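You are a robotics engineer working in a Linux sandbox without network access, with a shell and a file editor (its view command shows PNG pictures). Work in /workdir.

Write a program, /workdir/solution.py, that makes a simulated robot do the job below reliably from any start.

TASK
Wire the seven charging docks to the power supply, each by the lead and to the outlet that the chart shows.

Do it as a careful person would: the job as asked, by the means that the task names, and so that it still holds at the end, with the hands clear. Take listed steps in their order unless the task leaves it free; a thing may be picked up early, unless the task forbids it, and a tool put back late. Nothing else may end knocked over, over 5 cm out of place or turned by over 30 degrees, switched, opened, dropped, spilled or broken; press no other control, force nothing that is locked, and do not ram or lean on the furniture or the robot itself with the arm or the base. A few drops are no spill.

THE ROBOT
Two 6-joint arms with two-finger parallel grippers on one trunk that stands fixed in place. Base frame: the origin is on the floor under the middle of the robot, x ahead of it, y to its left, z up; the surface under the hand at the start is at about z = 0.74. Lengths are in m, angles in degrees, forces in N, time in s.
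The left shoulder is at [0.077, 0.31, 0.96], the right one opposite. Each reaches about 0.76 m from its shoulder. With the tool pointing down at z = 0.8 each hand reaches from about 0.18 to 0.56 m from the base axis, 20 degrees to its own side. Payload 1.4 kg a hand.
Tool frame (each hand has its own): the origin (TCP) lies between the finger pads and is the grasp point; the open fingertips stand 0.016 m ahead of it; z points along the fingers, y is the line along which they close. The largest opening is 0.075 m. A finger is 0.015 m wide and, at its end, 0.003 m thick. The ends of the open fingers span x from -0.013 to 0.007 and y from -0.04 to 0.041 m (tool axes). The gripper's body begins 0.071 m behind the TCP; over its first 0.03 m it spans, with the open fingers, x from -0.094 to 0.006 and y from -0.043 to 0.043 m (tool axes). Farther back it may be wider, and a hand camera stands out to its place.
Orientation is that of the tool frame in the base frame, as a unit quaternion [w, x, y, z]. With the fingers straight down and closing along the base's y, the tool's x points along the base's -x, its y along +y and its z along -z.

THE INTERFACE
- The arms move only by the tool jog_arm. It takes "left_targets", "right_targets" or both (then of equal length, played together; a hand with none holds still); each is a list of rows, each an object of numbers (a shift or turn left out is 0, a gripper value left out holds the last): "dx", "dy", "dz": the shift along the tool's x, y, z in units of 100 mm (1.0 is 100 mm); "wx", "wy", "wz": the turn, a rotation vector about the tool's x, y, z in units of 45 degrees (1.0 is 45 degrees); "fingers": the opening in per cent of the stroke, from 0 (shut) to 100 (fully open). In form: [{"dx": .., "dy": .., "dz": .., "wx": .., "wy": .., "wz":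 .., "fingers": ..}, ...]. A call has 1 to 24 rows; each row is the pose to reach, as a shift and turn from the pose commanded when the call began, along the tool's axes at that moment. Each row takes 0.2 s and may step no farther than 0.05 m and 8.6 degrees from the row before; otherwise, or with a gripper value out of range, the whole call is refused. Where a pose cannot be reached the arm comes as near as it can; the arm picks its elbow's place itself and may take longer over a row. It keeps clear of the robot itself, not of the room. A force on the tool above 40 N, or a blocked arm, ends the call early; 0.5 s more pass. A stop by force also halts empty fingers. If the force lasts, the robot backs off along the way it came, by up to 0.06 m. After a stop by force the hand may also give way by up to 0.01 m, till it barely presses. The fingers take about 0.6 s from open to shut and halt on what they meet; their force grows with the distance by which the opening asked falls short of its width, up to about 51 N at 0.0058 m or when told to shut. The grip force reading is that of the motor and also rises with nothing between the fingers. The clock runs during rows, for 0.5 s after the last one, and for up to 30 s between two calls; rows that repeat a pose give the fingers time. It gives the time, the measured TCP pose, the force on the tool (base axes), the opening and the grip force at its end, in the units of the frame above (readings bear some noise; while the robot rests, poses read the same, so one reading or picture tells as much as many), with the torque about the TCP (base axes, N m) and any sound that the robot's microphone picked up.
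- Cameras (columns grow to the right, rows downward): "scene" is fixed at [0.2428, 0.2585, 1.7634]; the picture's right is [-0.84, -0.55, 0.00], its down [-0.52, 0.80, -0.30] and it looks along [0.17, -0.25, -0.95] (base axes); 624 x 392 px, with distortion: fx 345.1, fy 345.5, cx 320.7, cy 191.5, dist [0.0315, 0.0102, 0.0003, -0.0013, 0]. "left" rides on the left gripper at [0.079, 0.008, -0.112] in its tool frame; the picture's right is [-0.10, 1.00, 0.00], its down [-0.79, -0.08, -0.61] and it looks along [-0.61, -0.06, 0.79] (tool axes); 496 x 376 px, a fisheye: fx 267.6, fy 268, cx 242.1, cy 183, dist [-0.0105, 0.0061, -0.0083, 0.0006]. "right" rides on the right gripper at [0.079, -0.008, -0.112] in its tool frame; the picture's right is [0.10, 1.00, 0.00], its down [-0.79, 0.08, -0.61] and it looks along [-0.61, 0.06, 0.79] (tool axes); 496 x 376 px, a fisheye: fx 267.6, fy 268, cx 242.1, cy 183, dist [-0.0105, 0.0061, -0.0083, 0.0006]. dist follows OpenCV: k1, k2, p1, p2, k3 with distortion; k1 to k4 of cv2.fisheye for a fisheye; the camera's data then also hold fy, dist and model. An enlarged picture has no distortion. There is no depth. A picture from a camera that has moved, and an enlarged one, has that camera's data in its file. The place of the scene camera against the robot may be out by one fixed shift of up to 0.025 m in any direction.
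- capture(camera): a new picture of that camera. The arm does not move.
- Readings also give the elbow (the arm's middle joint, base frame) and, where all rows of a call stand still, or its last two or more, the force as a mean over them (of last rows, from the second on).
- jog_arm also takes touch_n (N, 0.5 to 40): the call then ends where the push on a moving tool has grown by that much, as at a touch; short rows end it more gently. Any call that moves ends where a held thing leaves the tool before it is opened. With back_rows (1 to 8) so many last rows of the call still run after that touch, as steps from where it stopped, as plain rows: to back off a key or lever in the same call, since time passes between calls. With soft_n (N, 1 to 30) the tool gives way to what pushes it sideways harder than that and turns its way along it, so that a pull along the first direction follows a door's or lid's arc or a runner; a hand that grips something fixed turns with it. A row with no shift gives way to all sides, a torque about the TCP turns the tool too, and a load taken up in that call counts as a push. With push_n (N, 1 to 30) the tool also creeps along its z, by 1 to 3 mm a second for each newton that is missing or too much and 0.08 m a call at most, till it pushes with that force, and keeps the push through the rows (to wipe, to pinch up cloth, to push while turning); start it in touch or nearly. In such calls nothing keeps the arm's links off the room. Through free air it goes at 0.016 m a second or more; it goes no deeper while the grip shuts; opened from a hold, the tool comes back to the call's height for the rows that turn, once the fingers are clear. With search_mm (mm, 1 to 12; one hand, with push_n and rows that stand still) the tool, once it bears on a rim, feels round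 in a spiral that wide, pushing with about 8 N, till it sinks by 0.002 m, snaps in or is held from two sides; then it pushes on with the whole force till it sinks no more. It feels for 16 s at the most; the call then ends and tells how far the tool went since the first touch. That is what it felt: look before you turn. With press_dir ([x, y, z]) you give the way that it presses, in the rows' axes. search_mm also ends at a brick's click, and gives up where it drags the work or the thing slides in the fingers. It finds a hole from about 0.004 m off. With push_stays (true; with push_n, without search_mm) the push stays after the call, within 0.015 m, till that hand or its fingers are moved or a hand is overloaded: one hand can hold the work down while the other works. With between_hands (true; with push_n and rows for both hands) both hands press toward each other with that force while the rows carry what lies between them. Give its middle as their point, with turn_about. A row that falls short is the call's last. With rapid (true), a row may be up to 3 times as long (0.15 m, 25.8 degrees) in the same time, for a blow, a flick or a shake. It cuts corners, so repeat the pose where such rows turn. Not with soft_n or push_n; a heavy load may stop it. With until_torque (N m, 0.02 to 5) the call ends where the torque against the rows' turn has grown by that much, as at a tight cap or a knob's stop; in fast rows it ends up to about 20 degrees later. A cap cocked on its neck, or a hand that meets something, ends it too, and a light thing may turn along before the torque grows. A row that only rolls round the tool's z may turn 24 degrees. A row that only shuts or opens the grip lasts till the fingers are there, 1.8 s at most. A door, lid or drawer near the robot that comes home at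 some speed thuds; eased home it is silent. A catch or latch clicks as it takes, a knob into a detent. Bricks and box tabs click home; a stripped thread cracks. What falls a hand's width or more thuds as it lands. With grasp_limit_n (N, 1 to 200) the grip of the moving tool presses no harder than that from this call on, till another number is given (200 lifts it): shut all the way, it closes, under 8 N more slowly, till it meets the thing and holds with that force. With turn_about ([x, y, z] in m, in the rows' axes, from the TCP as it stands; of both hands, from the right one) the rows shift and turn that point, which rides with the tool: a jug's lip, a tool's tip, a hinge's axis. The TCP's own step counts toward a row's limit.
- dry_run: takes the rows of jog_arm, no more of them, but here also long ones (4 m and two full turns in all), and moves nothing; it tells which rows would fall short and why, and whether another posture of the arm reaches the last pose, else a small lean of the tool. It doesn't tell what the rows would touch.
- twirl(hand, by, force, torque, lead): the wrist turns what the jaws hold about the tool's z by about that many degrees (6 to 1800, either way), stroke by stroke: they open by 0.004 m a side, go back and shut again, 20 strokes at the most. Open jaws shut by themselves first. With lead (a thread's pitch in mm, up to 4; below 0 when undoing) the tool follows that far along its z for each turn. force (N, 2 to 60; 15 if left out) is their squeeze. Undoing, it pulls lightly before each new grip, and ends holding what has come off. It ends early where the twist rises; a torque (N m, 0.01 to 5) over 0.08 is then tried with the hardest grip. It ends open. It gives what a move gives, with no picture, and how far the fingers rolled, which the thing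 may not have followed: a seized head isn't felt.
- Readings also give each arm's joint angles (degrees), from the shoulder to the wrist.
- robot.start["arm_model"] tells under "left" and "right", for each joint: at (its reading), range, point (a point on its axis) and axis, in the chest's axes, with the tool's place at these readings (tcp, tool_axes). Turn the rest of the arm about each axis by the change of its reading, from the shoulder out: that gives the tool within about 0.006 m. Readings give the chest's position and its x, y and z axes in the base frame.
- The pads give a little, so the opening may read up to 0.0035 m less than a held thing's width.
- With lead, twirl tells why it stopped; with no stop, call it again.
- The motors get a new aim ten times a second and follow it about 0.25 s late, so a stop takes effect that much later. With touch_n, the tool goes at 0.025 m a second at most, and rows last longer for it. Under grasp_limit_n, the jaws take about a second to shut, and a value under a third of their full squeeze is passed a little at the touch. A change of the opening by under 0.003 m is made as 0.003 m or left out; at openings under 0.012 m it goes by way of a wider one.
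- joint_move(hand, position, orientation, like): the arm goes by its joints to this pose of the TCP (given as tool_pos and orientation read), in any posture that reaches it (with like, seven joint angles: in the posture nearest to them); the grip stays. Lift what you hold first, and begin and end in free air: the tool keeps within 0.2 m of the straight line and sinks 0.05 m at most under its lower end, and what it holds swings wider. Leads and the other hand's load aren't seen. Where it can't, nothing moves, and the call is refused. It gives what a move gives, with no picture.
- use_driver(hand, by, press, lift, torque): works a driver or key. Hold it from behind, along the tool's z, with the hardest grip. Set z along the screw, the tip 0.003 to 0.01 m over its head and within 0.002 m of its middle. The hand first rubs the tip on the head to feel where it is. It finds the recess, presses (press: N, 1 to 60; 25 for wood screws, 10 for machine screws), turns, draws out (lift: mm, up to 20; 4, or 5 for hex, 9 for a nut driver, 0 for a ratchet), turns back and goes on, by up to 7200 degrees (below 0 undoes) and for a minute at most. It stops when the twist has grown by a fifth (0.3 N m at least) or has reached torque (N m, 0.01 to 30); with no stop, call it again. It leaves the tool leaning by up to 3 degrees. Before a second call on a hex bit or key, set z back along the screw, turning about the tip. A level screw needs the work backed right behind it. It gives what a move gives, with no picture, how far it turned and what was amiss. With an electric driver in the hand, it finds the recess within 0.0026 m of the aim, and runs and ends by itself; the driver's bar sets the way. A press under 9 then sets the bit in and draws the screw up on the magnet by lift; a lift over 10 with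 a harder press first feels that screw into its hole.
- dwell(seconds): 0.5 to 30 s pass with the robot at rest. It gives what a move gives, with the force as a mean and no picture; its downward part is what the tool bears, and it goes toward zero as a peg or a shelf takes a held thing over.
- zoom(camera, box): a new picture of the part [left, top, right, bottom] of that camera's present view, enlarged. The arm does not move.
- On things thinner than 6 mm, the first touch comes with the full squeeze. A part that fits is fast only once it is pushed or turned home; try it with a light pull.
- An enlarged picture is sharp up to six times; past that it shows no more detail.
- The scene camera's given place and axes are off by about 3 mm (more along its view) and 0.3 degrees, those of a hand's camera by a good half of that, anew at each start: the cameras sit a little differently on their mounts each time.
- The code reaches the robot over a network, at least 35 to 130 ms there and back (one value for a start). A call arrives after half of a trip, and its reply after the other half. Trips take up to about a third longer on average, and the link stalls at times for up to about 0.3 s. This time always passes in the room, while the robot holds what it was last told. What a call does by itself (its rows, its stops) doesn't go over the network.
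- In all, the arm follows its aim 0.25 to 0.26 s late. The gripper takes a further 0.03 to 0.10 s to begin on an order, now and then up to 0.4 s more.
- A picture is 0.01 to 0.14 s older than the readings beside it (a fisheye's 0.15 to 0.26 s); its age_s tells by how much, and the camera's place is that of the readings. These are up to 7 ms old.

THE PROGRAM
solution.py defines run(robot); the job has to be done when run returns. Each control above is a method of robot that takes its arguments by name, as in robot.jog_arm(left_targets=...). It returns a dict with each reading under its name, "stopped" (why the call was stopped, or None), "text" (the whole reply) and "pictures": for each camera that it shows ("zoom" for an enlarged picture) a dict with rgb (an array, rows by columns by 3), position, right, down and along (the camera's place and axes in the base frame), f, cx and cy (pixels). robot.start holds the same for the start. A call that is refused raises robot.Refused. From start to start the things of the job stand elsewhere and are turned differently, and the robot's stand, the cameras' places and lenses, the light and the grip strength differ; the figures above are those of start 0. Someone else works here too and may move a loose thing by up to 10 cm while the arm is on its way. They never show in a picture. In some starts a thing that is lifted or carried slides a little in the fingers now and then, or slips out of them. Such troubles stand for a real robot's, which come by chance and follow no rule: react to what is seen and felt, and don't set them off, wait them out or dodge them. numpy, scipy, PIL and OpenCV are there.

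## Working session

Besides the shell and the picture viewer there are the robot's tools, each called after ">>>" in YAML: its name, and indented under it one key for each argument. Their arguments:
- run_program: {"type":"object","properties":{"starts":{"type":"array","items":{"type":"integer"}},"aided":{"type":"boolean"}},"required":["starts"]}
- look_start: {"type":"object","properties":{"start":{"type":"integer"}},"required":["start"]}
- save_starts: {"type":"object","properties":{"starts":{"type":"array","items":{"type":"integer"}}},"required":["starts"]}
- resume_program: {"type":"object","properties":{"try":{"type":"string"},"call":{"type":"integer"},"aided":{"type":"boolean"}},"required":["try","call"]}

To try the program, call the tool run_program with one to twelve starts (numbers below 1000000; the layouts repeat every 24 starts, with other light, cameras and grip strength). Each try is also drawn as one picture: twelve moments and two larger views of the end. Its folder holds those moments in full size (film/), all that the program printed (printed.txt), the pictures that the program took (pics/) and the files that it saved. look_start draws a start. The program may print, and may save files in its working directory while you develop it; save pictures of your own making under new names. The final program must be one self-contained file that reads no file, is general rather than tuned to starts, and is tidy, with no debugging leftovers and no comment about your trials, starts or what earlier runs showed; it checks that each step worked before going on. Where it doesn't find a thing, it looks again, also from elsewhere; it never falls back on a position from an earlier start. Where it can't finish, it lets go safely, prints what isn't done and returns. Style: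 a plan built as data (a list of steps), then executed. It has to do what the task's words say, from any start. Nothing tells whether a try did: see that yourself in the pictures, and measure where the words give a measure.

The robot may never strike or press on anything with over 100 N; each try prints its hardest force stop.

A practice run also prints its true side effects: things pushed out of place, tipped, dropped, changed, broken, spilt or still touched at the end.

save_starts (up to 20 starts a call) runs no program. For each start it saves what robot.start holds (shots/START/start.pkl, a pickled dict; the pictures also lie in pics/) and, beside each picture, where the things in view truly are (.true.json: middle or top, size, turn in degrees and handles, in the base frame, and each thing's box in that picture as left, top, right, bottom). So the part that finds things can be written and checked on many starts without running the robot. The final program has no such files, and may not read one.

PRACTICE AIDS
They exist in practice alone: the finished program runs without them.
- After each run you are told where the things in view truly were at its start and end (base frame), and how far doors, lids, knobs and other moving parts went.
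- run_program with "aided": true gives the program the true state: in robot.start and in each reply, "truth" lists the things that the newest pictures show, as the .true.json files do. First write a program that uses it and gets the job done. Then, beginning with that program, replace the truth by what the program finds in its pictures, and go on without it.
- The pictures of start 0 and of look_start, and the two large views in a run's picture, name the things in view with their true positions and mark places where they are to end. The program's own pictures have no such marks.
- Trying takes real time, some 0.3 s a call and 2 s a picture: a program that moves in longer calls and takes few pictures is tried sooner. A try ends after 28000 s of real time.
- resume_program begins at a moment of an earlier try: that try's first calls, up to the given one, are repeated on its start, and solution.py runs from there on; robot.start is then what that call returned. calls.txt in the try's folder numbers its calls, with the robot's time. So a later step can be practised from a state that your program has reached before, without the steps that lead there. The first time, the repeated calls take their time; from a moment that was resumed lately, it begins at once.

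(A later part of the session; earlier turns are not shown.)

```bash
cd /workdir; dev/sum.sh 027
```

```text
## 027_start148 MODE B
 back:blue@19+put+put+put back:yellow@32+put o1@37[v40 fingers missed red] o1@40+put. radio@50~. back:blue@56 back:yellow@57 o2@58. torch@64. back:blue@70 back:yellow@71 o4@72. scanner@78~. back:purple@84+put o6@89. pager@95. o5@101. battery@107. o7@113+DRAW. mister@119+tug. o3@128+DRAW. scrubber@134. check_all:@140
## 027_start150 MODE B
 back:blue@19+put back:yellow@24+put o1@29~. radio@35~. back:blue@41 back:yellow@42 o2@43. torch@49. back:blue@55 back:yellow@56 o4@57. scanner@63. back:purple@69+put+put o6@78. pager@84. o5@90. battery@96. o7@102+tug+DRAW. mister@111+tug. o3@120+DRAW. scrubber@126[v132 blue sits badly in fingers] scrubber@132+tug+put. check_all:@146 o3@150+put. reseat:o4 np.float6@164
## 027_start151 MODE B
 back:blue@19 back:yellow@20+put+put+put+put o1@36~. radio@42~. back:blue@48 back:yellow@49+put o2@54. torch@60. back:blue@66 back:yellow@67 o4@68. scanner@74. back:purple@80+put o6@85. pager@91. o5@97. battery@103. o7@109+put+put+DRAW. mister@123. o3@129+DRAW. scrubber@135. check_all:@141
## 027_start154 MODE B
 back:blue@19+put back:yellow@24 o1@25~. radio@31. back:blue@37 back:yellow@38 o2@39. torch@45. back:blue@51 back:yellow@52 o4@53. scanner@59~. back:purple@65+put+put o6@74. pager@80. o5@86. battery@92. o7@98+DRAW. mister@104. o3@110+DRAW.[v116 blue did not snap into outlet 3] o3@116 scrubber@119+tug[v122 fingers do not have blue cable alone] scrubber@122+put. check_all:@132 reseat:o3 np.float6@136 reseat:torch np.flo@142
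## 027_start155 MODE B
 back:blue@19+put+put back:yellow@28+tug+put o1@36~. radio@42~. back:blue@48+put+tug back:yellow@56 o2@57. torch@63+tug+tug. back:blue@77 back:yellow@78 o4@79. scanner@85~. back:purple@91+put+put+put o6@104. pager@110. o5@116. battery@122. o7@128+DRAW. mister@134+tug. o3@143+DRAW. scrubber@149[v155 blue has shifted in fingers] scrubber@155. check_all:@162
## 027_start156 MODE B
 back:blue@19+put back:yellow@24+put o1@29~. radio@35~. back:blue@41 back:yellow@42 o2@43. torch@49. back:blue@55 back:yellow@56 o4@57.. scanner@65[v67 no hand can get at white] scanner@67[v69 no hand can get at white] OVER@69+POP+DRAW. scanner@74+tug~. back:purple@88[v91 purple is no longer where it was] back:purple@91[v94 purple is no longer where it was]
  gave up on move_back(purple): the purple plug is no longer where it was o6@94. pager@100. o5@106+tug+tug+put[v120 purple sits badly in fingers] o5@120[v124 purple sits badly in fingers] o5@124[v128 purple sits badly in fingers] o5@128[v132 purple sits badly in fingers] o5@132+put+put[v144 purple sits badly in fingers] o5@144[v148 purple sits badly in fingers] o5@148[v152 purple sits badly in fingers] o5@152[v156 purple sits badly in fingers]
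  gave up on wire(purple, outlet 5, battery dock): the purple plug sits badly in the fingers o7@156. mister@162+put. o3@172+DRAW. scrubber@178.. check_all:@186 o5@190[v194 purple sits badly in fingers] o5@194[v198 purple sits badly in fingers] o5@198[v202 purple sits badly in fingers] o5@206[v210 purple sits badly in fingers] o5@210+DRAW[v214 right arm does not reach that high] o5@214+put[v222 purple sits badly in fingers] o5@226[v228 no hand can get at purple] o5@228[v230 no hand can get at purple] o5@230[v232 no hand can get at purple] o5@236+put[v244 purple sits badly in fingers] o5@244+DRAW[v248 right arm does not reach that high] o5@248+DRAW[v252 right arm does not reach that high] o5@256[v260 purple sits badly in fingers] o5@260+DRAW[v264 right arm does not reach that high] o5@264+DRAW[v268 right arm does not reach that high] o5@272+DRAW[v276 right arm does not reach that high] o5@276[v280 purple sits badly in fingers] o5@280[v284 purple sits badly in fingers] reseat:o6 np.float6@284
  not done: no purple plug is seen to be fully in outlet 5
  not done: no purple plug is seen to be fully in battery dock
## 027_start159 MODE B
 back:blue@19+put+put+put+put back:yellow@35+put o1@40~. radio@46~. back:blue@52 back:yellow@53 o2@54. torch@60. back:blue@66 back:yellow@67 o4@68. scanner@74~. back:purple@80+put o6@85. pager@91. o5@97+DRAW. battery@103. o7@109+DRAW. mister@115. o3@121+DRAW. scrubber@127[v130 fingers missed blue] scrubber@130. check_all:@136
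## 027_start160 MODE B
 back:blue@19+put back:yellow@24+put+put o1@33~.. radio@40~. back:blue@46 back:yellow@47 o2@48. torch@54+put. back:blue@64 back:yellow@65 o4@66. scanner@72~. back:purple@78+put o6@83. pager@89. o5@95. battery@101. o7@107+DRAW. mister@113. o3@119+tug+DRAW. scrubber@128. check_all:@134
## 027_start162 MODE B
 back:blue@19+put back:yellow@24+put+put o1@33~. radio@39~. back:blue@45 back:yellow@46 o2@47. torch@53. back:blue@59 back:yellow@60 o4@61. scanner@67. back:purple@73+put o6@78. pager@84. o5@90. battery@96. o7@102+put+DRAW. mister@112. o3@118+DRAW. scrubber@124. check_all:@130
## 027_start164 MODE B
 back:blue@18 back:yellow@19+put o1@24~. radio@30~. back:blue@36 back:yellow@37 o2@38. torch@44+put. back:blue@54 back:yellow@55 o4@56. scanner@62~.. back:purple@69+put o6@74. pager@80. o5@86. battery@92. o7@98+DRAW. mister@104. o3@110+DRAW. scrubber@116+put. check_all:@126 reseat:o5 np.float6@130
## 027_start165 MODE B
 back:blue@19+put back:yellow@24+put o1@29~. radio@35~. back:blue@41 back:yellow@42 o2@43. torch@49. back:blue@55 back:yellow@56 o4@57. scanner@63[v67 white sits badly in fingers] scanner@67~. back:purple@73 o6@74. pager@80. o5@86. battery@92. o7@98+DRAW. mister@104[v131 no loose yellow is in sight] mister@131[v158 no loose yellow is in sight] OVER@158+POP+DRAW. mister@163[v166 fingers missed yellow] mister@166+tug. o3@175+tug+DRAW. scrubber@184. check_all:@190
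## 027_start181 MODE B
 back:blue@19+put+put back:yellow@28+put o1@33~. radio@39~. back:blue@45+tug back:yellow@49+tug+put o2@57. torch@63. back:blue@69 back:yellow@70+tug+put+tug+put o4@84. scanner@90. back:purple@96+put+put+put+put o6@112. pager@118. o5@124. battery@130. o7@136+put+DRAW. mister@146. o3@152+put+DRAW.. scrubber@164+put. check_all:@174 reseat:o5 np.float6@178 reseat:radio np.flo@180
```

```bash
cd /workdir; cat src/a_base.py src/c_plugs.py
```

```text
"""Wire seven charging docks to the power supply as the chart shows.

All geometry is in the station frame: its origin is the mouth of outlet 4, x points into the
sockets, y to the left and z up. The hand cameras place themselves in that frame by the sockets
and the print round them, so the errors of the arm's own readings drop out.
"""
import collections
import contextlib
import itertools

import cv2
import numpy as np
from scipy import ndimage
from scipy.optimize import least_squares
from scipy.spatial.transform import Rotation

MM = 0.001
DEG = np.pi / 180
UP = np.array([0, 0, 1.0])

# The docks from left to right, and the chart: outlet, lead, dock.
DOCKS = ("torch", "radio", "scanner", "scrubber", "mister", "battery", "pager")
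CHART = ((1, "red", "radio"), (2, "green", "torch"), (3, "blue", "scrubber"),
         (4, "white", "scanner"), (5, "purple", "battery"), (6, "orange", "pager"),
         (7, "yellow", "mister"))

# Sizes of the station.
TABLE = -25 * MM
DOCK_FACE, DOCK_LEVEL = 75 * MM, 55 * MM
SOCKETS = {f"outlet {k + 1}": np.array([0, (3 - k) * 40 * MM, 0]) for k in range(7)}
SOCKETS.update({f"{name} dock": np.array([DOCK_FACE, (3 - k) * 90 * MM, DOCK_LEVEL])
                for k, name in enumerate(DOCKS)})
HOLES = np.array(list(SOCKETS.values()))
BENCH = (-415 * MM, 410 * MM, 100 * MM)  # the wall on the right; the side and top of the things on the left


def on_station(spots, margin=0.0):
    """Whether spots of the table lie under or behind the supply or the docks' riser."""
    x, y = spots[..., 0] + margin, np.abs(spots[..., 1]) - margin
    return ((x > 0) & (y < 150 * MM)) | (x > 70 * MM)


class Trouble(Exception):
    """A step did not work out; the text says why."""


# ---------------------------------------------------------------------------------- geometry

def pose(rotation=np.eye(3), position=(0, 0, 0)):
    T = np.eye(4)
    T[:3, :3], T[:3, 3] = rotation, position
    return T


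def turn(vector):
    return cv2.Rodrigues(np.asarray(vector, float))[0]


def turn_vector(rotation):
    return Rotation.from_matrix(rotation).as_rotvec()


def squared_up(matrix):
    u, _, v = np.linalg.svd(matrix)
    return u @ v


def unit(vector):
    return vector / np.linalg.norm(vector, axis=-1, keepdims=True)


def apply(T, points):
    return np.asarray(points) @ T[:3, :3].T + T[:3, 3]


def nudged(T, step):
    """T shifted by step[:3] and turned about its own origin by step[3:], in outer axes."""
    return pose(turn(step[3:]) @ T[:3, :3], T[:3, 3] + step[:3])


def shifted(T, shift):
    return pose(T[:3, :3], T[:3, 3] + shift)


def difference(A, B):
    """The step that nudges B to A."""
    return np.r_[A[:3, 3] - B[:3, 3], turn_vector(A[:3, :3] @ B[:3, :3].T)]


def stages(A, B, stride):
    """Poses on the straight way from A to B, at most a stride apart; the last one is B."""
    gap = difference(B, A)
    count = int(np.linalg.norm(gap[:3]) / stride) + 1
    return [nudged(A, gap * (k + 1) / count) for k in range(count)]


def distance(A, B):
    return np.linalg.norm(A[:3, 3] - B[:3, 3])


def tool_pose(position, tilt, heading=0.0):
    """The tool with its fingers leaning by tilt from straight down toward the heading."""
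    return pose(turn([0, 0, heading]) @ turn([0, -tilt, 0]) @ np.diag([-1.0, 1.0, -1.0]), position)


def camera_pose(picture):
    axes = np.array([picture["right"], picture["down"], picture["along"]], float).T
    return pose(squared_up(axes), picture["position"])


class View:
    """An enlarged picture and the pose of its camera."""

    def __init__(self, picture, camera):
        self.rgb = picture["rgb"].astype(np.float32)
        self.grey = np.log(self.rgb.mean(axis=2) + 4)
        self.focal = float(picture["f"])
        self.centre = np.array([picture["cx"], picture["cy"]], float)
        self.camera = camera

    def local(self, points):
        return (np.asarray(points) - self.camera[:3, 3]) @ self.camera[:3, :3]

    def project(self, points):
        local = self.local(points)
        return local[..., :2] / np.maximum(local[..., 2:], 1e-3) * self.focal + self.centre

    def rays(self, pixels):
        flat = (np.asarray(pixels) - self.centre) / self.focal
        return np.concatenate([flat, np.ones_like(flat[..., :1])], axis=-1) @ self.camera[:3, :3].T

    def on_plane(self, pixels, axis, level):
        rays, eye = self.rays(pixels), self.camera[:3, 3]
        return eye + rays * (level - eye[axis]) / rays[..., axis:axis + 1]

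    def inside(self, pixels, margin=0):
        size = np.array(self.grey.shape[::-1]) - 1
        return np.all((pixels >= margin) & (pixels <= size - margin), axis=-1)


def sample(image, pixels):
    """The image's values at pixels of any shape [..., 2]."""
    grid = np.asarray(pixels, np.float32)
    flat = grid.reshape(-1, grid.shape[-2], 2)
    values = cv2.remap(image, flat, None, cv2.INTER_LINEAR, borderMode=cv2.BORDER_REPLICATE)
    return values.reshape(grid.shape[:-1] + image.shape[2:])


def peak_offset(before, at, after):
    """Where a parabola through three values round a peak has its top."""
    return np.clip(0.5 * (before - after) / np.minimum(before - 2 * at + after, -1e-9), -1, 1)


# -------------------------------------------------------------------------- seeing the plugs

# A plug's frame lies in the middle of its body, with x toward the barrel.
RADIUS, HALF = 7.5 * MM, 14.55 * MM
TIP = np.array([24 * MM, 0, 0])
CABLE = 2.3 * MM  # the radius of a cable
LENGTH = 415 * MM  # of a lead, between the middles of its plugs
STRIDE = 5 * MM  # the step in which a cable is followed
HUES = {"red": 0, "orange": 23, "yellow": 50, "green": 138, "blue": 220, "purple": 275}
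COLOURS = tuple(colour for _, colour, _ in CHART)


def plug_pose(x, y, z, heading, pitch=0.0):
    return pose(turn([0, 0, heading]) @ turn([0, -pitch, 0]), [x, y, z])


def heading_of(T):
    return np.arctan2(T[1, 0], T[0, 0])


def table_brightness(view, light, plain):
    """How bright the bare table would be at each pixel."""
    step = 6
    rows, columns = np.mgrid[:light.shape[0]:step, :light.shape[1]:step]
    pixels = np.stack([columns, rows], axis=-1)
    spots = view.on_plane(pixels, 2, TABLE)
    bare = plain[::step, ::step] & (view.rays(pixels)[..., 2] < -0.1) & ~on_station(spots)
    values = light[::step, ::step]
    if bare.sum() < 50:
        return np.full_like(light, np.median(light))
    ground = np.full_like(values, np.percentile(values[bare], 65))
    for blur, low, high in ((14, 0.55, 1.35), (8, 0.75, 1.2), (6, 0.85, 1.12)):
        weight = (bare & (values > low * ground) & (values < high * ground)).astype(np.float32)
        total, count = (cv2.GaussianBlur(image, (0, 0), blur) for image in (values * weight, weight))
        ground = (total + 0.02 * ground) / (count + 0.02)
    return cv2.resize(ground, light.shape[::-1])


def colour_layers(view):
    """For each lead, an image that falls off at the lead's edge, and a mask of its colour."""
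    if not hasattr(view, "layers"):
        rgb = cv2.GaussianBlur(view.rgb, (0, 0), 0.8)
        top = rgb.max(axis=2)
        plain = (top - rgb.min(axis=2) < 0.3 * top) & (top > 60)
        cast = np.median(rgb[plain], axis=0) if plain.sum() > 500 else np.ones(3)
        rgb = (rgb * cast.mean() / cast).astype(np.float32)
        hue, saturation, value = cv2.split(cv2.cvtColor(rgb, cv2.COLOR_RGB2HSV))
        off = np.abs((hue - np.array(list(HUES.values()))[:, None, None] + 180) % 360 - 180)
        chroma = saturation * value
        vivid = (saturation > 0.3) & (chroma > 15)
        view.layers = {}
        for k, colour in enumerate(HUES):
            own = (off.argmin(axis=0) == k) & (off[k] < 35)
            softened = cv2.GaussianBlur(own.astype(np.float32), (0, 0), 0.7)
            view.layers[colour] = (chroma * np.minimum(1, 2 * softened), own & vivid)
        light = rgb.min(axis=2)
        ground = table_brightness(view, light, saturation < 0.2)
        view.layers["white"] = (light, (light > 1.14 * ground + 2) & (saturation < 0.2))
    return view.layers


def lead_masks(view, colour):
    """Where a lead shows in a picture, and where the other leads do."""
    layers = colour_layers(view)
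    others = np.any([layers[other][1] for other in COLOURS if other != colour], axis=0)
    return layers[colour][1].astype(np.float32), others.astype(np.float32)


def share_of(view, mask, frame, xs, ys, z=0):
    """The share of a level patch (in mm, in a plug's or cable's frame) that a mask covers."""
    patch = np.stack(np.broadcast_arrays(np.asarray(xs)[:, None], ys, z), axis=-1) * MM
    return sample(mask, view.project(apply(frame, patch))).mean()


def outline(view, plug):
    """Points on the outline of a plug's body, in the plug's frame, with their picture normals."""
    eye = apply(np.linalg.inv(plug), view.camera[:3, 3])
    facing = np.arctan2(eye[2], eye[1])
    spread = np.arccos(min(1.0, RADIUS / np.hypot(eye[1], eye[2])))
    points, tangents = [], []
    for angle in (facing - spread, facing + spread):
        for x in np.linspace(-HALF + 2 * MM, HALF - 2 * MM, 14):
            points.append([x, RADIUS * np.cos(angle), RADIUS * np.sin(angle)])
            tangents.append([1, 0, 0])
    for end in (-1, 1):
        far_rim = end * eye[0] > HALF
        middle, span = (facing + np.pi, np.pi - spread) if far_rim else (facing, spread)
        rim = RADIUS - 0.15 * MM
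        for angle in middle + span * np.linspace(-0.85, 0.85, 16):
            points.append([end * (HALF - 0.5 * MM), rim * np.cos(angle), rim * np.sin(angle)])
            tangents.append([0, -np.sin(angle), np.cos(angle)])
    points, tangents = np.array(points), np.array(tangents)
    pixels = view.project(apply(plug, points))
    along = unit(view.project(apply(plug, points + 0.1 * MM * tangents)) - pixels)
    normals = np.c_[along[:, 1], -along[:, 0]]
    outward = np.sum(normals * (pixels - view.project(plug[:3, 3])), axis=1)
    normals *= np.sign(outward)[:, None]

    # Where the strain relief leaves the body there is no edge to see.
    root, tail = view.project(apply(plug, [[-HALF, 0, 0], [-HALF - 25 * MM, 0, 0]]))
    share = np.clip((pixels - root) @ (tail - root) / np.sum((tail - root) ** 2), 0, 1)
    gap = np.linalg.norm(pixels - root - share[:, None] * (tail - root), axis=1)
    free = gap > 4.2 * MM * view.focal / view.local(plug[:3, 3])[2]
    return points[free], normals[free]


def fit_plug(view, colour, prior, slack, reach=4 * MM, tool=None):
    """Fits a plug's outline to the picture's edges, within slack (plug axes) of the prior.

    Returns the pose and the share of the unhidden outline that lies on an edge. If a tool holds
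    the plug, its pads hide the flanks, and a white plug may be darker than what is behind it.
    """
    layer, plug, slack = colour_layers(view)[colour][0], prior, np.asarray(slack)
    step, agreement, others = np.zeros(6), 0.0, lead_masks(view, colour)[1]

    def moved(step):
        return prior @ pose(turn(step[3:]), step[:3])

    for window in reach * np.array([1, 0.7, 0.45, 0.3, 0.2]) + 0.4 * MM:
        points, normals = outline(view, plug)
        if tool is not None:
            ahead = np.maximum(points[:, 0], apply(np.linalg.inv(tool) @ plug, points)[:, 0])
            bare = (np.abs(points[:, 1]) < 6.6 * MM) | (ahead > 7 * MM)
            points, normals = points[bare], normals[bare]
        pixels, scale = view.project(apply(plug, points)), view.focal / view.local(plug[:3, 3])[2]
        if not (scale > 0 and view.inside(pixels, 2).mean() > 0.7):
            return prior, 0.0
        offsets = np.arange(-np.ceil(window * scale) - 2, np.ceil(window * scale) + 2.1, 0.5)
        profile = sample(layer, pixels[:, None] + normals[:, None] * offsets[:, None])
        fall = -ndimage.gaussian_filter1d(profile, max(1.5, 0.25 * MM * scale), axis=1, order=1)
        fall = np.abs(fall) if tool is not None and colour == "white" else fall
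        favoured = fall * np.exp(-0.5 * (offsets / (window * scale)) ** 2)
        each, at = np.arange(len(points)), 1 + favoured[:, 1:-1].argmax(axis=1)
        strength = fall[each, at]
        edge = offsets[at] + 0.5 * peak_offset(fall[each, at - 1], strength, fall[each, at + 1])
        trust = np.clip(strength / max(0.5 * np.percentile(strength, 75), 1.0), 0, 1)
        hidden = sample(others, pixels - normals * 1 * MM * scale) > 0.5
        trust *= view.inside(pixels, 2) & ~hidden
        found = pixels + normals * edge[:, None]

        def misses(step):
            return np.sum((view.project(apply(moved(step), points)) - found) * normals, axis=1)

        noise = max(0.5, 0.15 * window * scale)
        for _ in range(4):
            miss = misses(step)
            slope = np.array([misses(step + 1e-5 * e) - miss for e in np.eye(6)]).T / 1e-5
            weight = trust ** 2 / noise ** 2 / (1 + (miss / noise) ** 2) / 4
            normal = slope.T @ (slope * weight[:, None]) + np.diag(slack ** -2.0)
            step = step - np.linalg.solve(normal, slope.T @ (weight * miss) + step / slack ** 2)
        plug = moved(step)
        on_edge = (np.abs(misses(step)) < max(1.0, 0.4 * MM * scale)) & (trust > 0.4)
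        agreement = on_edge.mean() / max(1 - 0.8 * hidden.mean(), 0.6)
    return plug, agreement


def likeness(view, masks, middles, heading):
    """How well a lying plug at each of these places explains a lead's mask: about 1 at best."""
    own, others = masks
    axis, middles = np.array([np.cos(heading), np.sin(heading), 0]), middles[:, None]
    sight = unit(middles - view.camera[:3, 3])
    across = np.cross(axis, sight)
    overhang = RADIUS * np.abs(sight @ axis) / np.linalg.norm(across, axis=-1)

    def shares(xs, ys, beyond=0):
        x, y = (grid.ravel() * MM for grid in np.meshgrid(xs, ys))
        pixels = view.project(middles + axis * (x + beyond * overhang)[..., None] + unit(across) * y[:, None])
        return sample(own, pixels).mean(axis=1), sample(others, pixels).mean(axis=1)

    body, over_body = shares([-12, -8, -4, 0, 4, 8, 12], [-5, 0, 5])
    tail, over_tail = shares([-17, -20, -23, -27], [0], -1)
    flanks = shares([-10, -3, 3, 10], [-10, 10])[0]
    nose = shares([17, 21], [-3, 0, 3], 1)[0]
    shoulders = shares([-18, -22], [-6.5, 6.5], -1)[0]
    return (0.8 * (body + 0.7 * np.minimum(over_body, body)) + 0.2 * (tail + 0.6 * over_tail)
            - 0.6 * flanks - 0.4 * nose - 0.3 * shoulders)


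def overlaps(plug, places):
    """Whether these places are too near a plug to be the middle of another one."""
    along, aside, _ = np.abs(apply(np.linalg.inv(plug), places)).T
    return (along < 27 * MM) & (aside < 11.5 * MM)


def find_plugs(view, colour, area):
    """The plugs of one colour that lie in an area (x0, x1, y0, y1), also under other leads.

    Returns (merit, pose) for each, the surest first; the merit is about 2 at best.
    """
    xs, ys = np.arange(area[0], area[1], MM), np.arange(area[2], area[3], MM)
    ground = np.stack(np.broadcast_arrays(xs[:, None], ys, TABLE + RADIUS), axis=-1)
    pixels, masks = view.project(ground), lead_masks(view, colour)
    own, others = ((sample(mask, pixels) > 0.5) & view.inside(pixels) & ~on_station(ground) for mask in masks)
    bridged = ndimage.binary_closing(own, iterations=5) & ndimage.binary_dilation(others)
    depth = ndimage.distance_transform_edt(own | bridged)
    thick = ndimage.binary_dilation((depth > 3.9) & (ndimage.maximum_filter(depth, size=21) < 17), iterations=2)
    places, headings = ground[::2, ::2][thick[::2, ::2]], np.arange(0, 360, 10) * DEG
    if len(places) == 0:
        return []
    scores = np.array([likeness(view, masks, places, heading) for heading in headings])
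    slack = np.r_[10 * MM, 10 * MM, 2.5 * MM, 1e-6, 6 * DEG, 20 * DEG]
    plugs = []
    for _ in range(8):
        way, place = np.unravel_index(scores.argmax(), scores.shape)
        if scores.max() < 0.45:
            break
        plug, agreement = fit_plug(view, colour, plug_pose(*places[place], headings[way]), slack, 3 * MM)
        merit = scores.max() + agreement
        scores[:, np.linalg.norm(places - places[place], axis=1) < 6 * MM] = 0
        if (agreement > 0.45 and merit > 1.12 and share_of(view, masks[0], plug, range(-12, 13), range(-5, 6)) > 0.4
                and not any(overlaps(other, plug[:3, 3]) for _, other in plugs)):
            plugs.append((merit, plug))
            scores[:, overlaps(plug, places)] = 0
    return sorted(plugs, key=lambda found: -found[0])


def trace_cable(view, colour, plug, length):
    """Follows a plug's cable back over the table, as long as it shows or lies under other leads.

    Returns, for every STRIDE, the length from the plug's middle and a frame with x toward the plug.
    """
    own, others = lead_masks(view, colour)
    bends = np.array([0, -7, 7, -16, 16, -28, 28]) * DEG
    start = apply(plug, [-HALF - STRIDE, 0, 0])
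    paths, scores, gaps = np.array([[np.r_[start, heading_of(plug)]]]), np.zeros(1), np.zeros(1)
    for level in np.maximum(start[2] - 1 * MM * np.arange(length / STRIDE), TABLE + CABLE):
        headings = (paths[:, -1, 3, None] + bends).ravel()
        axes = np.c_[np.cos(headings), np.sin(headings), 0 * headings]
        points = np.repeat(paths[:, -1, :3], len(bends), axis=0) - STRIDE * axes
        points[:, 2] = level
        pixels = view.project(points[:, None] + np.cross(UP, axes)[:, None] * np.linspace(-2, 2, 5)[:, None] * MM)
        seen, hidden = (sample(mask, pixels).mean(axis=1) * view.inside(pixels[:, 2]) for mask in (own, others))
        gaps = (np.repeat(gaps, len(bends)) + np.where(hidden > 0.4, 1, 3)) * (seen < 0.4)
        scores = (scores[:, None] - 1.5 * bends ** 2).ravel() + seen + 0.5 * hidden
        order = np.array([k for k in np.argsort(-scores) if gaps[k] < 9], int)
        if len(order) == 0:
            break
        steps = np.c_[points, headings]
        cells = np.round(steps[order] / [MM, MM, 1, 10 * DEG])
        keep = order[np.sort(np.unique(cells, axis=0, return_index=True)[1])[:60]]
        paths = np.concatenate([paths[keep // len(bends)], steps[keep, None]], axis=1)
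        scores, gaps = scores[keep], gaps[keep]
    steps = np.c_[paths[0, :, :3], ndimage.uniform_filter1d(paths[0, :, 3], 4)]
    return [(HALF + (k + 1) * STRIDE, plug_pose(*step)) for k, step in enumerate(steps)]


def last_crossing(view, colour, plug, covers, length):
    """How far behind a plug's middle a lead of the colours in covers still lies across it; else 0."""
    frames = [(back, plug @ pose(position=[-back, 0, 0])) for back in STRIDE * np.arange(1, 4)]
    frames += trace_cable(view, colour, plug, length)
    return max((back for mask in (lead_masks(view, cover)[0] for cover in covers)
                for back, frame in frames if share_of(view, mask, frame, [-2, 0, 2], [0]) > 0.5), default=0.0)
```

```bash
cd /workdir; cat src/d_arm.py src/e_cell.py; cat dev/off.py dev/tail_rec.py
```

```text
# ----------------------------------------------------------------------------------- the arms

JOINTS = [0, 1, 3, 4, 5, 6]  # the readings hold a third joint that does not exist
STIFFNESS = np.array([80, 80, 80, 10, 10, 10])  # of the joints, in N m per radian
SHOULDER_AND_ELBOW, WRIST = [0, 1, 2], [3, 4]
POSTURE = np.array([0, 35, 100, 25, 90, 0]) * DEG  # joint angles in the middle of the work
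STROKE = 75 * MM
STAND = (0.17, 0.9)  # front and top of the robot's own stand, with a margin, in the base frame
PARKED = (0.2, 0.93)  # inner side and underside of a parked hand, with a margin, in the base frame


def hand_points():
    """Points on the outside of the nearly shut fingers, the gripper's body and the camera."""
    slices = np.array(((16, -6, 6, 14), (5, -15, 6, 16), (-10, -28, 6, 19), (-30, -45, 6, 28),
                       (-55, -66, 6, 40), (-71, -94, 6, 45), (-101, -94, 6, 50)))
    slices = np.vstack([slices, (slices[1:] + slices[:-1]) / 2, (-88, 60, 95, 30), (-125, 60, 110, 30)])
    return np.array([(x, side * half, z) for z, front, back, half in slices
                     for x in np.linspace(front, back, 4) for side in np.linspace(-1, 1, 5)]) * MM


HAND = hand_points()
HAND_AND_WRIST = np.vstack([HAND, np.array([(0, y, z) for y in (-68, 68) for z in (-130, -230)]) * MM])


class Arm:
    """One arm with its camera. It moves to true poses in the station frame.

    The true pose is base @ chain(joints + offsets), with the base, the joints' offsets and the
    camera's mount learned from every picture that shows the station.
    """

    def __init__(self, robot, name):
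        self.robot, self.name = robot, name
        self.side = 1 if name == "left" else -1
        start = robot.start
        model = start["arm_model"][name]
        chest = pose(squared_up(np.array(start["chest axes"]).T), start["chest position"])
        self.zero = np.array(model["at"])[JOINTS] * DEG
        self.limits = np.array(model["range"])[JOINTS].T * DEG
        self.pivots = apply(chest, np.array(model["point"])[JOINTS])
        self.axes = unit(np.array(model["axis"])[JOINTS] @ chest[:3, :3].T)
        self.home = chest @ pose(squared_up(np.array(model["tool_axes"]).T), model["tcp"])
        self.errors = np.zeros(18)
        self.sightings = []
        self.centres = []  # points midway between the fingers, as the camera saw them
        self.friction = np.array([0.42, 1.15, 1.0, 0.92, 0.62, 0.55]) * DEG
        self.bias = np.zeros(6)  # how far the command leads a joint in the middle of its friction
        self.strain = 0.0  # how far a load has bent the wrist in the last move
        self.command = None  # the commanded pose, where it is known
        self.partner = self
        self.sounds = ""
        self.read(start)
        self.lens = start["pictures"][name]
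        self.mount = np.linalg.inv(self.chain(self.joints)[0]) @ camera_pose(self.lens)

    # Kinematics.

    def chain(self, joints):
        """The tool's pose in the base frame at these joint angles, and its Jacobian."""
        T, axes, pivots = np.eye(4), [], []
        for axis, pivot, angle in zip(self.axes, self.pivots, joints - self.zero):
            axes.append(T[:3, :3] @ axis)
            pivots.append(apply(T, pivot))
            R = turn(axis * angle)
            T = T @ pose(R, pivot - R @ pivot)
        T = T @ self.home
        return T, np.vstack([np.cross(axes, T[:3, 3] - np.array(pivots)).T, np.transpose(axes)])

    def solve(self, T, joints):
        """The joint angles for a pose in the base frame, and whether they reach it."""
        for _ in range(30):
            reached, jacobian = self.chain(joints)
            error = difference(T, reached)
            if np.abs(error).max() < 1e-5:
                return joints, True
            step = np.linalg.solve(jacobian.T @ jacobian + 1e-5 * np.eye(6), jacobian.T @ error)
            joints = np.clip(joints + step * min(1, 0.5 / np.abs(step).max()), *self.limits)
        return joints, False

    def true_mount(self, errors):
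        return pose(turn(errors[15:]), errors[12:15]) @ self.mount

    def true_poses(self, joints, errors):
        """The true poses of the tool and of the camera."""
        tool = pose(turn(errors[3:6]), errors[:3]) @ self.chain(joints + errors[6:12])[0]
        return tool, tool @ self.true_mount(errors)

    @property
    def base(self):
        return pose(turn(self.errors[3:6]), self.errors[:3])

    @property
    def tool(self):
        return self.true_poses(self.joints, self.errors)[0]

    @property
    def camera(self):
        return self.true_poses(self.joints, self.errors)[1]

    def joints_for(self, T, near=POSTURE):
        """The joint angles for a true pose, and whether they reach it."""
        offsets = self.errors[6:12]
        joints, reached = self.solve(np.linalg.inv(self.base) @ T, near + offsets)
        return (joints - offsets, reached) if reached or near is POSTURE else self.joints_for(T)

    def slope(self, joints, point):
        """How a point of the tool moves in the station frame with each joint."""
        T, jacobian = self.chain(joints + self.errors[6:12])
        return self.base[:3, :3] @ (jacobian[:3] + np.cross(jacobian[3:].T, T[:3, :3] @ point).T)

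    def reaches(self, T, elbow=45 * DEG):
        """Whether a true pose leaves the elbow this bent, and room to the limits, robot and bench."""
        _, side, level = apply(T, HAND_AND_WRIST).T
        if np.any((side < BENCH[0]) | ((side > BENCH[1]) & (level < BENCH[2]))):
            return False
        joints, reached = self.joints_for(T)
        low, high = self.limits + np.array([[3, 72, 3, 3, 3, 3], [-3, -3, -14, -2, -3, -3]]) * DEG
        x, y, z = apply(self.chain(joints)[0], HAND_AND_WRIST).T
        return bool(reached and joints[2] > elbow and np.all((low < joints) & (joints < high))
                    and np.all((x > STAND[0]) | (z > STAND[1]))
                    and np.all((-self.side * y < PARKED[0]) | (z < PARKED[1])))

    # Readings and calibration.

    def ask(self, control, **arguments):
        """Calls one of the robot's controls."""
        try:
            return getattr(self.robot, control)(**arguments)
        except self.robot.Refused as refusal:
            raise Trouble(f"the robot refused {control}: {refusal}") from refusal

    def read(self, reply):
        w, x, y, z = reply[f"{self.name}_orientation"]
        T = pose(Rotation.from_quat([x, y, z, w]).as_matrix(), reply[f"{self.name}_tool_pos"])
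        self.angles = reply[f"{self.name}_joint angles"]
        self.joints = self.solve(T, np.array(self.angles)[JOINTS] * DEG)[0]
        self.width = reply[f"{self.name}_width"]
        self.sounds += str(reply.get("heard", ""))

    def learn(self, camera, information):
        """Takes in one more true camera pose, measured at the present joint angles."""
        floor = np.diag(np.r_[[0.4 * MM] * 3, [0.13 * DEG] * 3] ** 2)
        spread = np.linalg.inv(information + np.diag([1e2] * 3 + [1e1] * 3)) + floor
        self.sightings.append((self.joints, camera, np.linalg.cholesky(np.linalg.inv(spread)).T))
        for _ in range(3 if len(self.sightings) < 4 else 1):
            self.refit()

    def centre_on(self, hold):
        """Takes in that a held thing lies midway between the fingers. Returns its corrected hold."""
        seen = np.linalg.inv(self.true_mount(self.errors)) @ hold
        self.centres.append(seen[:3, 3])
        self.refit()
        return self.true_mount(self.errors) @ seen

    def refit(self):
        """Improves the arm's errors by one step, to fit all that its camera has seen."""
        scale = np.r_[[1.0] * 3, 1 * DEG, 1 * DEG, 20 * DEG, 0.2 * DEG, [0.8 * DEG] * 2,
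                      [3 * DEG] * 3, [1.5 * MM] * 3, [0.2 * DEG] * 3]
        centre = np.median(self.centres, axis=0) if self.centres else None

        def misfit(errors):
            misses = [weight @ difference(seen, self.true_poses(joints, errors)[1])
                      for joints, seen, weight in self.sightings]
            aside = 0 if centre is None else apply(self.true_mount(errors), centre)[1]
            return np.r_[np.ravel(misses), aside / (0.3 * MM)]

        miss = misfit(self.errors)
        slope = np.array([misfit(self.errors + 1e-6 * e) - miss for e in np.eye(18)]).T / 1e-6
        size = np.linalg.norm(miss[:-1].reshape(-1, 6), axis=1) * (len(self.sightings) >= 8)
        weight = np.r_[np.repeat(1 / (1 + (size / (8 + 2 * np.median(size))) ** 2), 6), 1]
        normal = slope.T @ (slope * weight[:, None]) + np.diag(scale ** -2)
        pull = slope.T @ (weight * miss) + self.errors / scale ** 2
        self.errors = self.errors - np.linalg.solve(normal, pull)

    def look(self, points=None, box=None):
        """An enlarged picture round these points of the station frame, or of this box."""
        if box is None:
            local = apply(np.linalg.inv(self.camera), points)
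            radial = np.maximum(np.hypot(local[:, 0], local[:, 1]), 1e-9)
            bent = np.arctan2(radial, local[:, 2]) / radial * self.lens["f"]
            pixels = local[:, :2] * bent[:, None] + (self.lens["cx"], self.lens["cy"])
            size = np.array(self.lens["rgb"].shape[1::-1])
            low, high = (np.clip(corner, 0, size) for corner in (pixels.min(axis=0), pixels.max(axis=0)))
            half = np.maximum((high - low) / 2, 40)
            middle = np.clip((low + high) / 2, half, size - half)
            box = np.r_[middle - half, middle + half]
        picture = self.ask("zoom", camera=self.name, box=[int(round(side)) for side in box])["pictures"]["zoom"]
        self.joints = self.solve(camera_pose(picture) @ np.linalg.inv(self.mount), self.joints)[0]
        return View(picture, self.camera)

    # Motion.

    def settle(self):
        """Commands the pose that the arm is in. Returns whether the robot took that."""
        self.command = self.chain(self.joints)[0]
        x, y, z, w = Rotation.from_matrix(self.command[:3, :3]).as_quat().tolist()
        try:
            self.read(self.ask("joint_move", hand=self.name, position=self.command[:3, 3].tolist(),
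                               orientation=[w, x, y, z], like=list(self.angles)))
        except Trouble:
            say("settle refused")
            return False
        return True

    def jog(self, rows):
        """Plays rows. Returns whether they ran to the end; a stop resets both arms' commands."""
        reply = self.ask("jog_arm", **{f"{self.name}_targets": rows})
        self.read(reply)
        if reply["stopped"] or "out of reach" in reply["text"]:
            say("  stop:", reply["stopped"] or reply["text"][reply["text"].find("out of reach"):][:150])
            self.command = self.partner.command = None
            self.partner.read(reply)
            return False
        return True

    def send(self, commands, opening=None):
        """Plays commanded poses (base frame). Returns whether they ran to the end."""
        known = self.command is not None or self.settle()
        steps, last = [], self.command
        for T in commands:
            gap = difference(T, last)
            count = int(max(np.linalg.norm(gap[:3]) / 0.045, np.linalg.norm(gap[3:]) / (8 * DEG))) + 1
            steps += [nudged(last, gap * (k + 1) / count) for k in range(count)]
            last = T
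        for first in range(0, len(steps), 24):
            rows = []
            for T in steps[first:first + 24]:
                local = np.linalg.inv(self.command) @ T
                values = np.r_[local[:3, 3] / 0.1, turn_vector(local[:3, :3]) / (45 * DEG)]
                rows.append(dict(zip(("dx", "dy", "dz", "wx", "wy", "wz"), values.tolist())))
                if opening is not None:
                    rows[-1]["fingers"] = 100 * opening / STROKE
            self.command = T
            if not self.jog(rows):
                return False
        if not known:
            self.command = None
        return True

    def track(self, path, free=True, opening=None):
        """Follows a path of joint angles, leading each joint by the lag that its friction causes."""
        commands, last, way = [], self.joints, np.zeros(6)
        for joints in path:
            moving = np.abs(joints - last) > 0.04 * DEG
            way = np.where(moving, np.sign(joints - last), way)
            last = np.where(moving, joints, last)
            commands.append(self.chain(np.clip(joints + self.bias + way * self.friction, *self.limits))[0])
        if not self.send(commands, opening):
            return False
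        short = (path[-1] - self.joints) * np.abs(way)
        self.strain = np.abs(self.bias + short)[WRIST].max()
        if free:
            self.bias = np.clip(self.bias + 0.6 * np.clip(short, -1.5 * DEG, 1.5 * DEG), -4 * DEG, 4 * DEG)
            self.friction = np.clip(self.friction + 0.1 * way * np.clip(short, -0.4 * DEG, 0.25 * DEG),
                                    0.2 * DEG, 1.6 * DEG)
        return True

    def move(self, *targets, pace=30 * MM, **options):
        """Goes along straight lines through true poses, pace metres a row, and ends gently."""
        marks, lengths, last = [self.joints], [0.0], self.tool
        for target in targets:
            gap = difference(target, last)
            rows = max(np.linalg.norm(gap[:3]) / pace, np.linalg.norm(gap[3:]) / (6.5 * DEG))
            count = int(rows) + 2
            for k in range(count):
                joints, reached = self.joints_for(nudged(last, gap * (k + 1) / count), marks[-1])
                if reached:
                    swing = np.abs(joints - marks[-1]).max() / (8 * DEG)
                    lengths.append(lengths[-1] + max(rows / count, swing, 1e-6))
                    marks.append(joints)
            last = target
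        if not reached:
            raise Trouble(f"the {self.name} arm does not reach there")
        steady = np.linspace(0, lengths[-1], int(lengths[-1]) + 2)[1:]
        stops = np.r_[steady[:-1], steady[-1] - np.array([0.5, 0.2, 0.05, 0]) * steady[0]]
        path = np.array([np.interp(stops, lengths, column) for column in np.transpose(marks)]).T
        if not self.track(path, **options):
            raise Trouble(f"the {self.name} arm was stopped on its way")

    def joints_toward(self, point, goal, which, axes):
        """Joint angles that bring a point of the tool to goal along some axes, by some joints."""
        joints = self.joints.copy()
        for _ in range(3):
            error = goal - apply(self.true_poses(joints, self.errors)[0], point)
            joints[which] += np.linalg.lstsq(axes @ self.slope(joints, point)[:, which], axes @ error, rcond=None)[0]
        return joints

    def creep(self, point, goal, free=True):
        """Takes a point of the tool a short way to goal with the wrist held still."""
        step = self.joints_toward(point, goal, SHOULDER_AND_ELBOW, np.eye(3)) - self.joints
        step[np.abs(step) < 0.06 * DEG] = 0
        self.track([self.joints + step * share for share in (0.1, 0.35, 0.65, 0.9, 1)], free)

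    def trim(self, point, goal, axes, tolerance=0.6 * MM):
        """Brings a point of the tool to goal along two axes by the wrist, which moves finely."""
        for _ in range(5):
            if np.abs(axes @ (goal - apply(self.tool, point))).max() < tolerance:
                break
            step = np.clip(self.joints_toward(point, goal, WRIST, axes) - self.joints, -3 * DEG, 3 * DEG)
            step[np.abs(step) < 0.1 * DEG] = 0
            self.track([self.joints + step] * 2)

    def press(self, target, point, forces):
        """Holds a true pose while a point of the tool pushes along x with these forces in turn.

        Each joint is led by just the angle that its spring needs, so the tool does not tip.
        """
        joints = self.joints_for(target, self.joints)[0]
        lead = self.slope(joints, point)[0] / STIFFNESS
        self.send([self.chain(joints + self.bias + lead * force)[0] for force in forces])

    def relax(self):
        """Takes all push off the joints. A stop has done that already."""
        self.bias = np.clip(self.bias, -0.3 * DEG, 0.3 * DEG)
        if self.command is not None:
            self.send([self.chain(self.joints)[0]] * 2)

    def grip(self, opening):
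        self.jog([{"fingers": 100 * opening / STROKE}] * 2)


# ------------------------------------------------------------------- getting to know the place

TILT = 30 * DEG
WIDE = (95, 20, 395, 320)  # a part of the hand camera's picture round the fingers
# The supply, the docks on their riser and the devices in them: front, half width, top.
BLOCKS = np.array([(0, 152, 20), (70, 325, 40), (75, 305, 70), (108, 300, 160)]) * MM


def box_round(middle, reach):
    return np.asarray(middle) + np.array(list(np.ndindex(2, 2, 2))) * 2 * np.asarray(reach) - reach


def clearance(tool, plugged=()):
    """How far the hand stays from the station and the plugs in these sockets; below 0 if it hits."""
    x, y, z = apply(tool, HAND).T[:, :, None]
    gaps = [np.maximum.reduce([BLOCKS[:, 0] - x, np.abs(y) - BLOCKS[:, 1], z - BLOCKS[:, 2]]).min()]
    for socket in plugged:
        face, side, level = SOCKETS[socket]
        gaps.append(np.maximum(face - 2 * HALF - x, np.hypot(y - side, z - level) - RADIUS).min())
    return min(gaps)


def take_bearings(arm, view):
    """Places a view by the sockets it shows and teaches the arm. Returns whether that worked."""
    prior = view.camera
    result = recognise_station(view) if len(arm.sightings) < 5 else follow_station(view)
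    if result is None:
        view.camera = prior
        return False
    if len(arm.sightings) == 0:
        arm.errors[:3] = view.camera[:3, 3] - prior[:3, 3]
    arm.learn(view.camera, result[1])
    return True


def park(arm):
    """Lifts a hand out of the other one's way, beside its own shoulder."""
    rest = arm.base @ tool_pose([0.30, arm.side * 0.33, 1.0], 0)
    if np.linalg.norm(arm.tool[:3, 3] - rest[:3, 3]) > 30 * MM:
        lifted = shifted(arm.tool, UP * max(0, rest[2, 3] - 0.1 - arm.tool[2, 3]))
        try:
            arm.move(lifted, rest, pace=45 * MM)
        except Trouble:
            aside = np.array([0, arm.side * 90 * MM, 0])
            arm.move(shifted(arm.tool, aside), shifted(lifted, aside), rest)


def calibrate(arm):
    """Finds the station and looks at it from several postures to learn the arm's errors."""
    for x, y, z in ((0.36, 0.08, 0.92), (0.36, -0.03, 0.92), (0.33, 0.2, 0.92), (0.3, 0.08, 0.95)):
        arm.move(arm.base @ tool_pose([x, arm.side * y, z], 25 * DEG), pace=45 * MM)
        if take_bearings(arm, arm.look(box=WIDE)):
            break
    else:
        raise Trouble(f"the {arm.name} hand does not find the power supply")
    for x, y, z, tilt, heading in ((-90, 0, 110, 35, -15), (-70, 60, 80, 20, 10), (-80, 150, 90, 35, -15),
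                                   (-90, 200, 130, 20, -35), (-130, 120, 150, 10, 0), (-70, 90, 90, 35, 0),
                                   (-60, 20, 80, 30, 0)):
        targets = (tool_pose(np.array([x, arm.side * (y + out), z]) * MM, tilt * DEG, arm.side * heading * DEG)
                   for out in (0, 40, 80, 120))
        target = next(filter(arm.reaches, targets), None)
        if target is not None:
            arm.move(target, pace=40 * MM)
            take_bearings(arm, arm.look(box=WIDE))
    if len(arm.sightings) < 5:
        raise Trouble(f"the {arm.name} hand sees too little of the station")


"""offline helpers: load the src modules and recorded views"""
import glob,pickle,sys,os
import numpy as np,cv2
np.set_printoptions(suppress=True,precision=2,linewidth=190)
for f in sorted(glob.glob('/workdir/src/[a-z]_*.py')): exec(compile(open(f).read(),f,'exec'))
sys.path.insert(0,'/workdir/dev')
from mont import mont
SC=np.r_[[1000]*3,[57.3]*3]
class Run:
    def __init__(s,name):
        s.dir=(glob.glob(f'/workdir/runs/{name}')+glob.glob(f'/workdir/runs/{name}_*'))[0]
        s.log=pickle.load(open(s.dir+'/log.pkl','rb'))
        s.files=sorted(glob.glob(s.dir+'/pics/*zoom.png'),key=lambda f:int(os.path.basename(f).split('_')[0]))
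        s.views=s.log['views']; s.calls=s.log['calls']
        z=np.cumsum([c[0]=='zoom' for c in s.calls]); s.files=[s.files[z[d['n']-1]-1] for d in s.views]
    def view(s,k,placed=False):
        d=s.views[k]
        v=View(dict(rgb=cv2.imread(s.files[k])[:,:,::-1],f=d['focal'],cx=d['centre'][0],cy=d['centre'][1]),d['camera' if placed else 'camera0'].copy())
        v.tool=d['tool']; return v
def draw(v,plugs=(),pts=(),up=1):
    im=np.ascontiguousarray(v.rgb[:,:,::-1]).astype(np.uint8)
    for p in plugs:
        o,_=outline(v,p)
        for x,y in v.project(apply(p,o)): cv2.circle(im,(int(x*16),int(y*16)),12,(255,0,255),-1,cv2.LINE_AA,4)
        x,y=v.project(apply(p,TIP)); cv2.circle(im,(int(x*16),int(y*16)),30,(0,255,255),1,cv2.LINE_AA,4)
    for x,y in pts: cv2.circle(im,(int(x*16),int(y*16)),20,(0,0,255),-1,cv2.LINE_AA,4)
    return im
import json
def station_origin(start):
    t=json.load(open(glob.glob(f'/workdir/shots/{start%24}/pics/*scene*.true.json')[0]))['things']
    return t
def truth_of(r,k,y0):
    rep=r.calls[r.views[k]['n']-1][2]; T=rep.get('truth',[]); T=T.get('things',[]) if isinstance(T,dict) else T
    return [(t['name'].split()[0],np.array(t['centre'])-[0.4955,y0,0.7645],t.get('yaw'),t.get('tilt')) for t in T if t['name'].endswith(' plug')]


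# ---- development recorder
import pickle as _pickle, time as _time, traceback as _tb
np.set_printoptions(suppress=True, precision=2, linewidth=170)
_LOG = {"calls": [], "views": []}
class _Rec:
    def __init__(s, robot):
        s.r = robot; s.start = robot.start; s.Refused = robot.Refused
    def __getattr__(s, n):
        def f(**k):
            t = _time.time()
            r = getattr(s.r, n)(**k)
            _LOG["calls"].append((n, k, {a: b for a, b in r.items() if a != "pictures"}, _time.time() - t))
            return r
        return f
_look = Arm.look
def _rec_look(self, *a, **k):
    v = _look(self, *a, **k)
    import sys
    d = dict(hand=self.name, camera0=v.camera.copy(), tool=self.tool, focal=v.focal, centre=v.centre, n=len(_LOG["calls"]), width=self.width,
             tag="/".join(sys._getframe(i).f_code.co_name for i in (3, 2, 1)), view=v)
    for old in _LOG["views"][-8:-7]:
        if "view" in old: old["camera"] = old.pop("view").camera
    _LOG["views"].append(d)
    return v
Arm.look = _rec_look
def say(*a):
    print(f"[c{len(_LOG['calls'])} v{len(_LOG['views']) - 1}]", *a)
_run = run
def run(robot):
    global MODE
    MODE = MODE[int(round(robot.start["left_tool_pos"][0] * 1e4)) % len(MODE)]
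    print("MODE", MODE)
    t = _time.time()
    try:
        if robot.start["time_s"] > 1:
            _resumed(robot)
        else:
            _run(_Rec(robot))
    finally:
        for d in _LOG["views"]:
            if "view" in d: d["camera"] = d.pop("view").camera
        _pickle.dump(_LOG, open("log.pkl", "wb"))
        print("real time", round(_time.time() - t), "in calls", round(sum(c[3] for c in _LOG["calls"])))
def pitch_of(T):
    return np.arcsin(np.clip(T[2, 0], -1, 1))


def show(p):
    return "(%.1f %.1f %.1f h%.1f p%.1f)" % (*(p[:3, 3] * 1000), heading_of(p) / DEG, pitch_of(p) / DEG)

def _resumed(robot):
    import glob
    d = min((_pickle.load(open(f, "rb")) for f in glob.glob("/workdir/dev/resume_*.pkl")), key=lambda d: abs(d["time"] - robot.start["time_s"]))
    print("resumed", d["time"], robot.start["time_s"])
    rec = _Rec(robot); now = robot.start; rec.start = d["start"]
    job = Job(rec)
    for name, arm in job.arms.items():
        arm.errors, arm.sightings = d["arms"][name]; arm.read(now); job.ready.append(arm)
    job.plugged = set(d["plugged"])
    for colour in COLOURS:
        if job.loose_ends(colour) == 1 and "O" in MODE: job.misses[colour] = 2
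    plan = make_plan()
    first = min(k for k, step in enumerate(plan) if step[0] == "wire" and job.loose_ends(step[1][0]))
    for step in plan[first:]:
        trouble = job.carry_out(step)
        if trouble:
            print("not done:", *step, "-", trouble)
```

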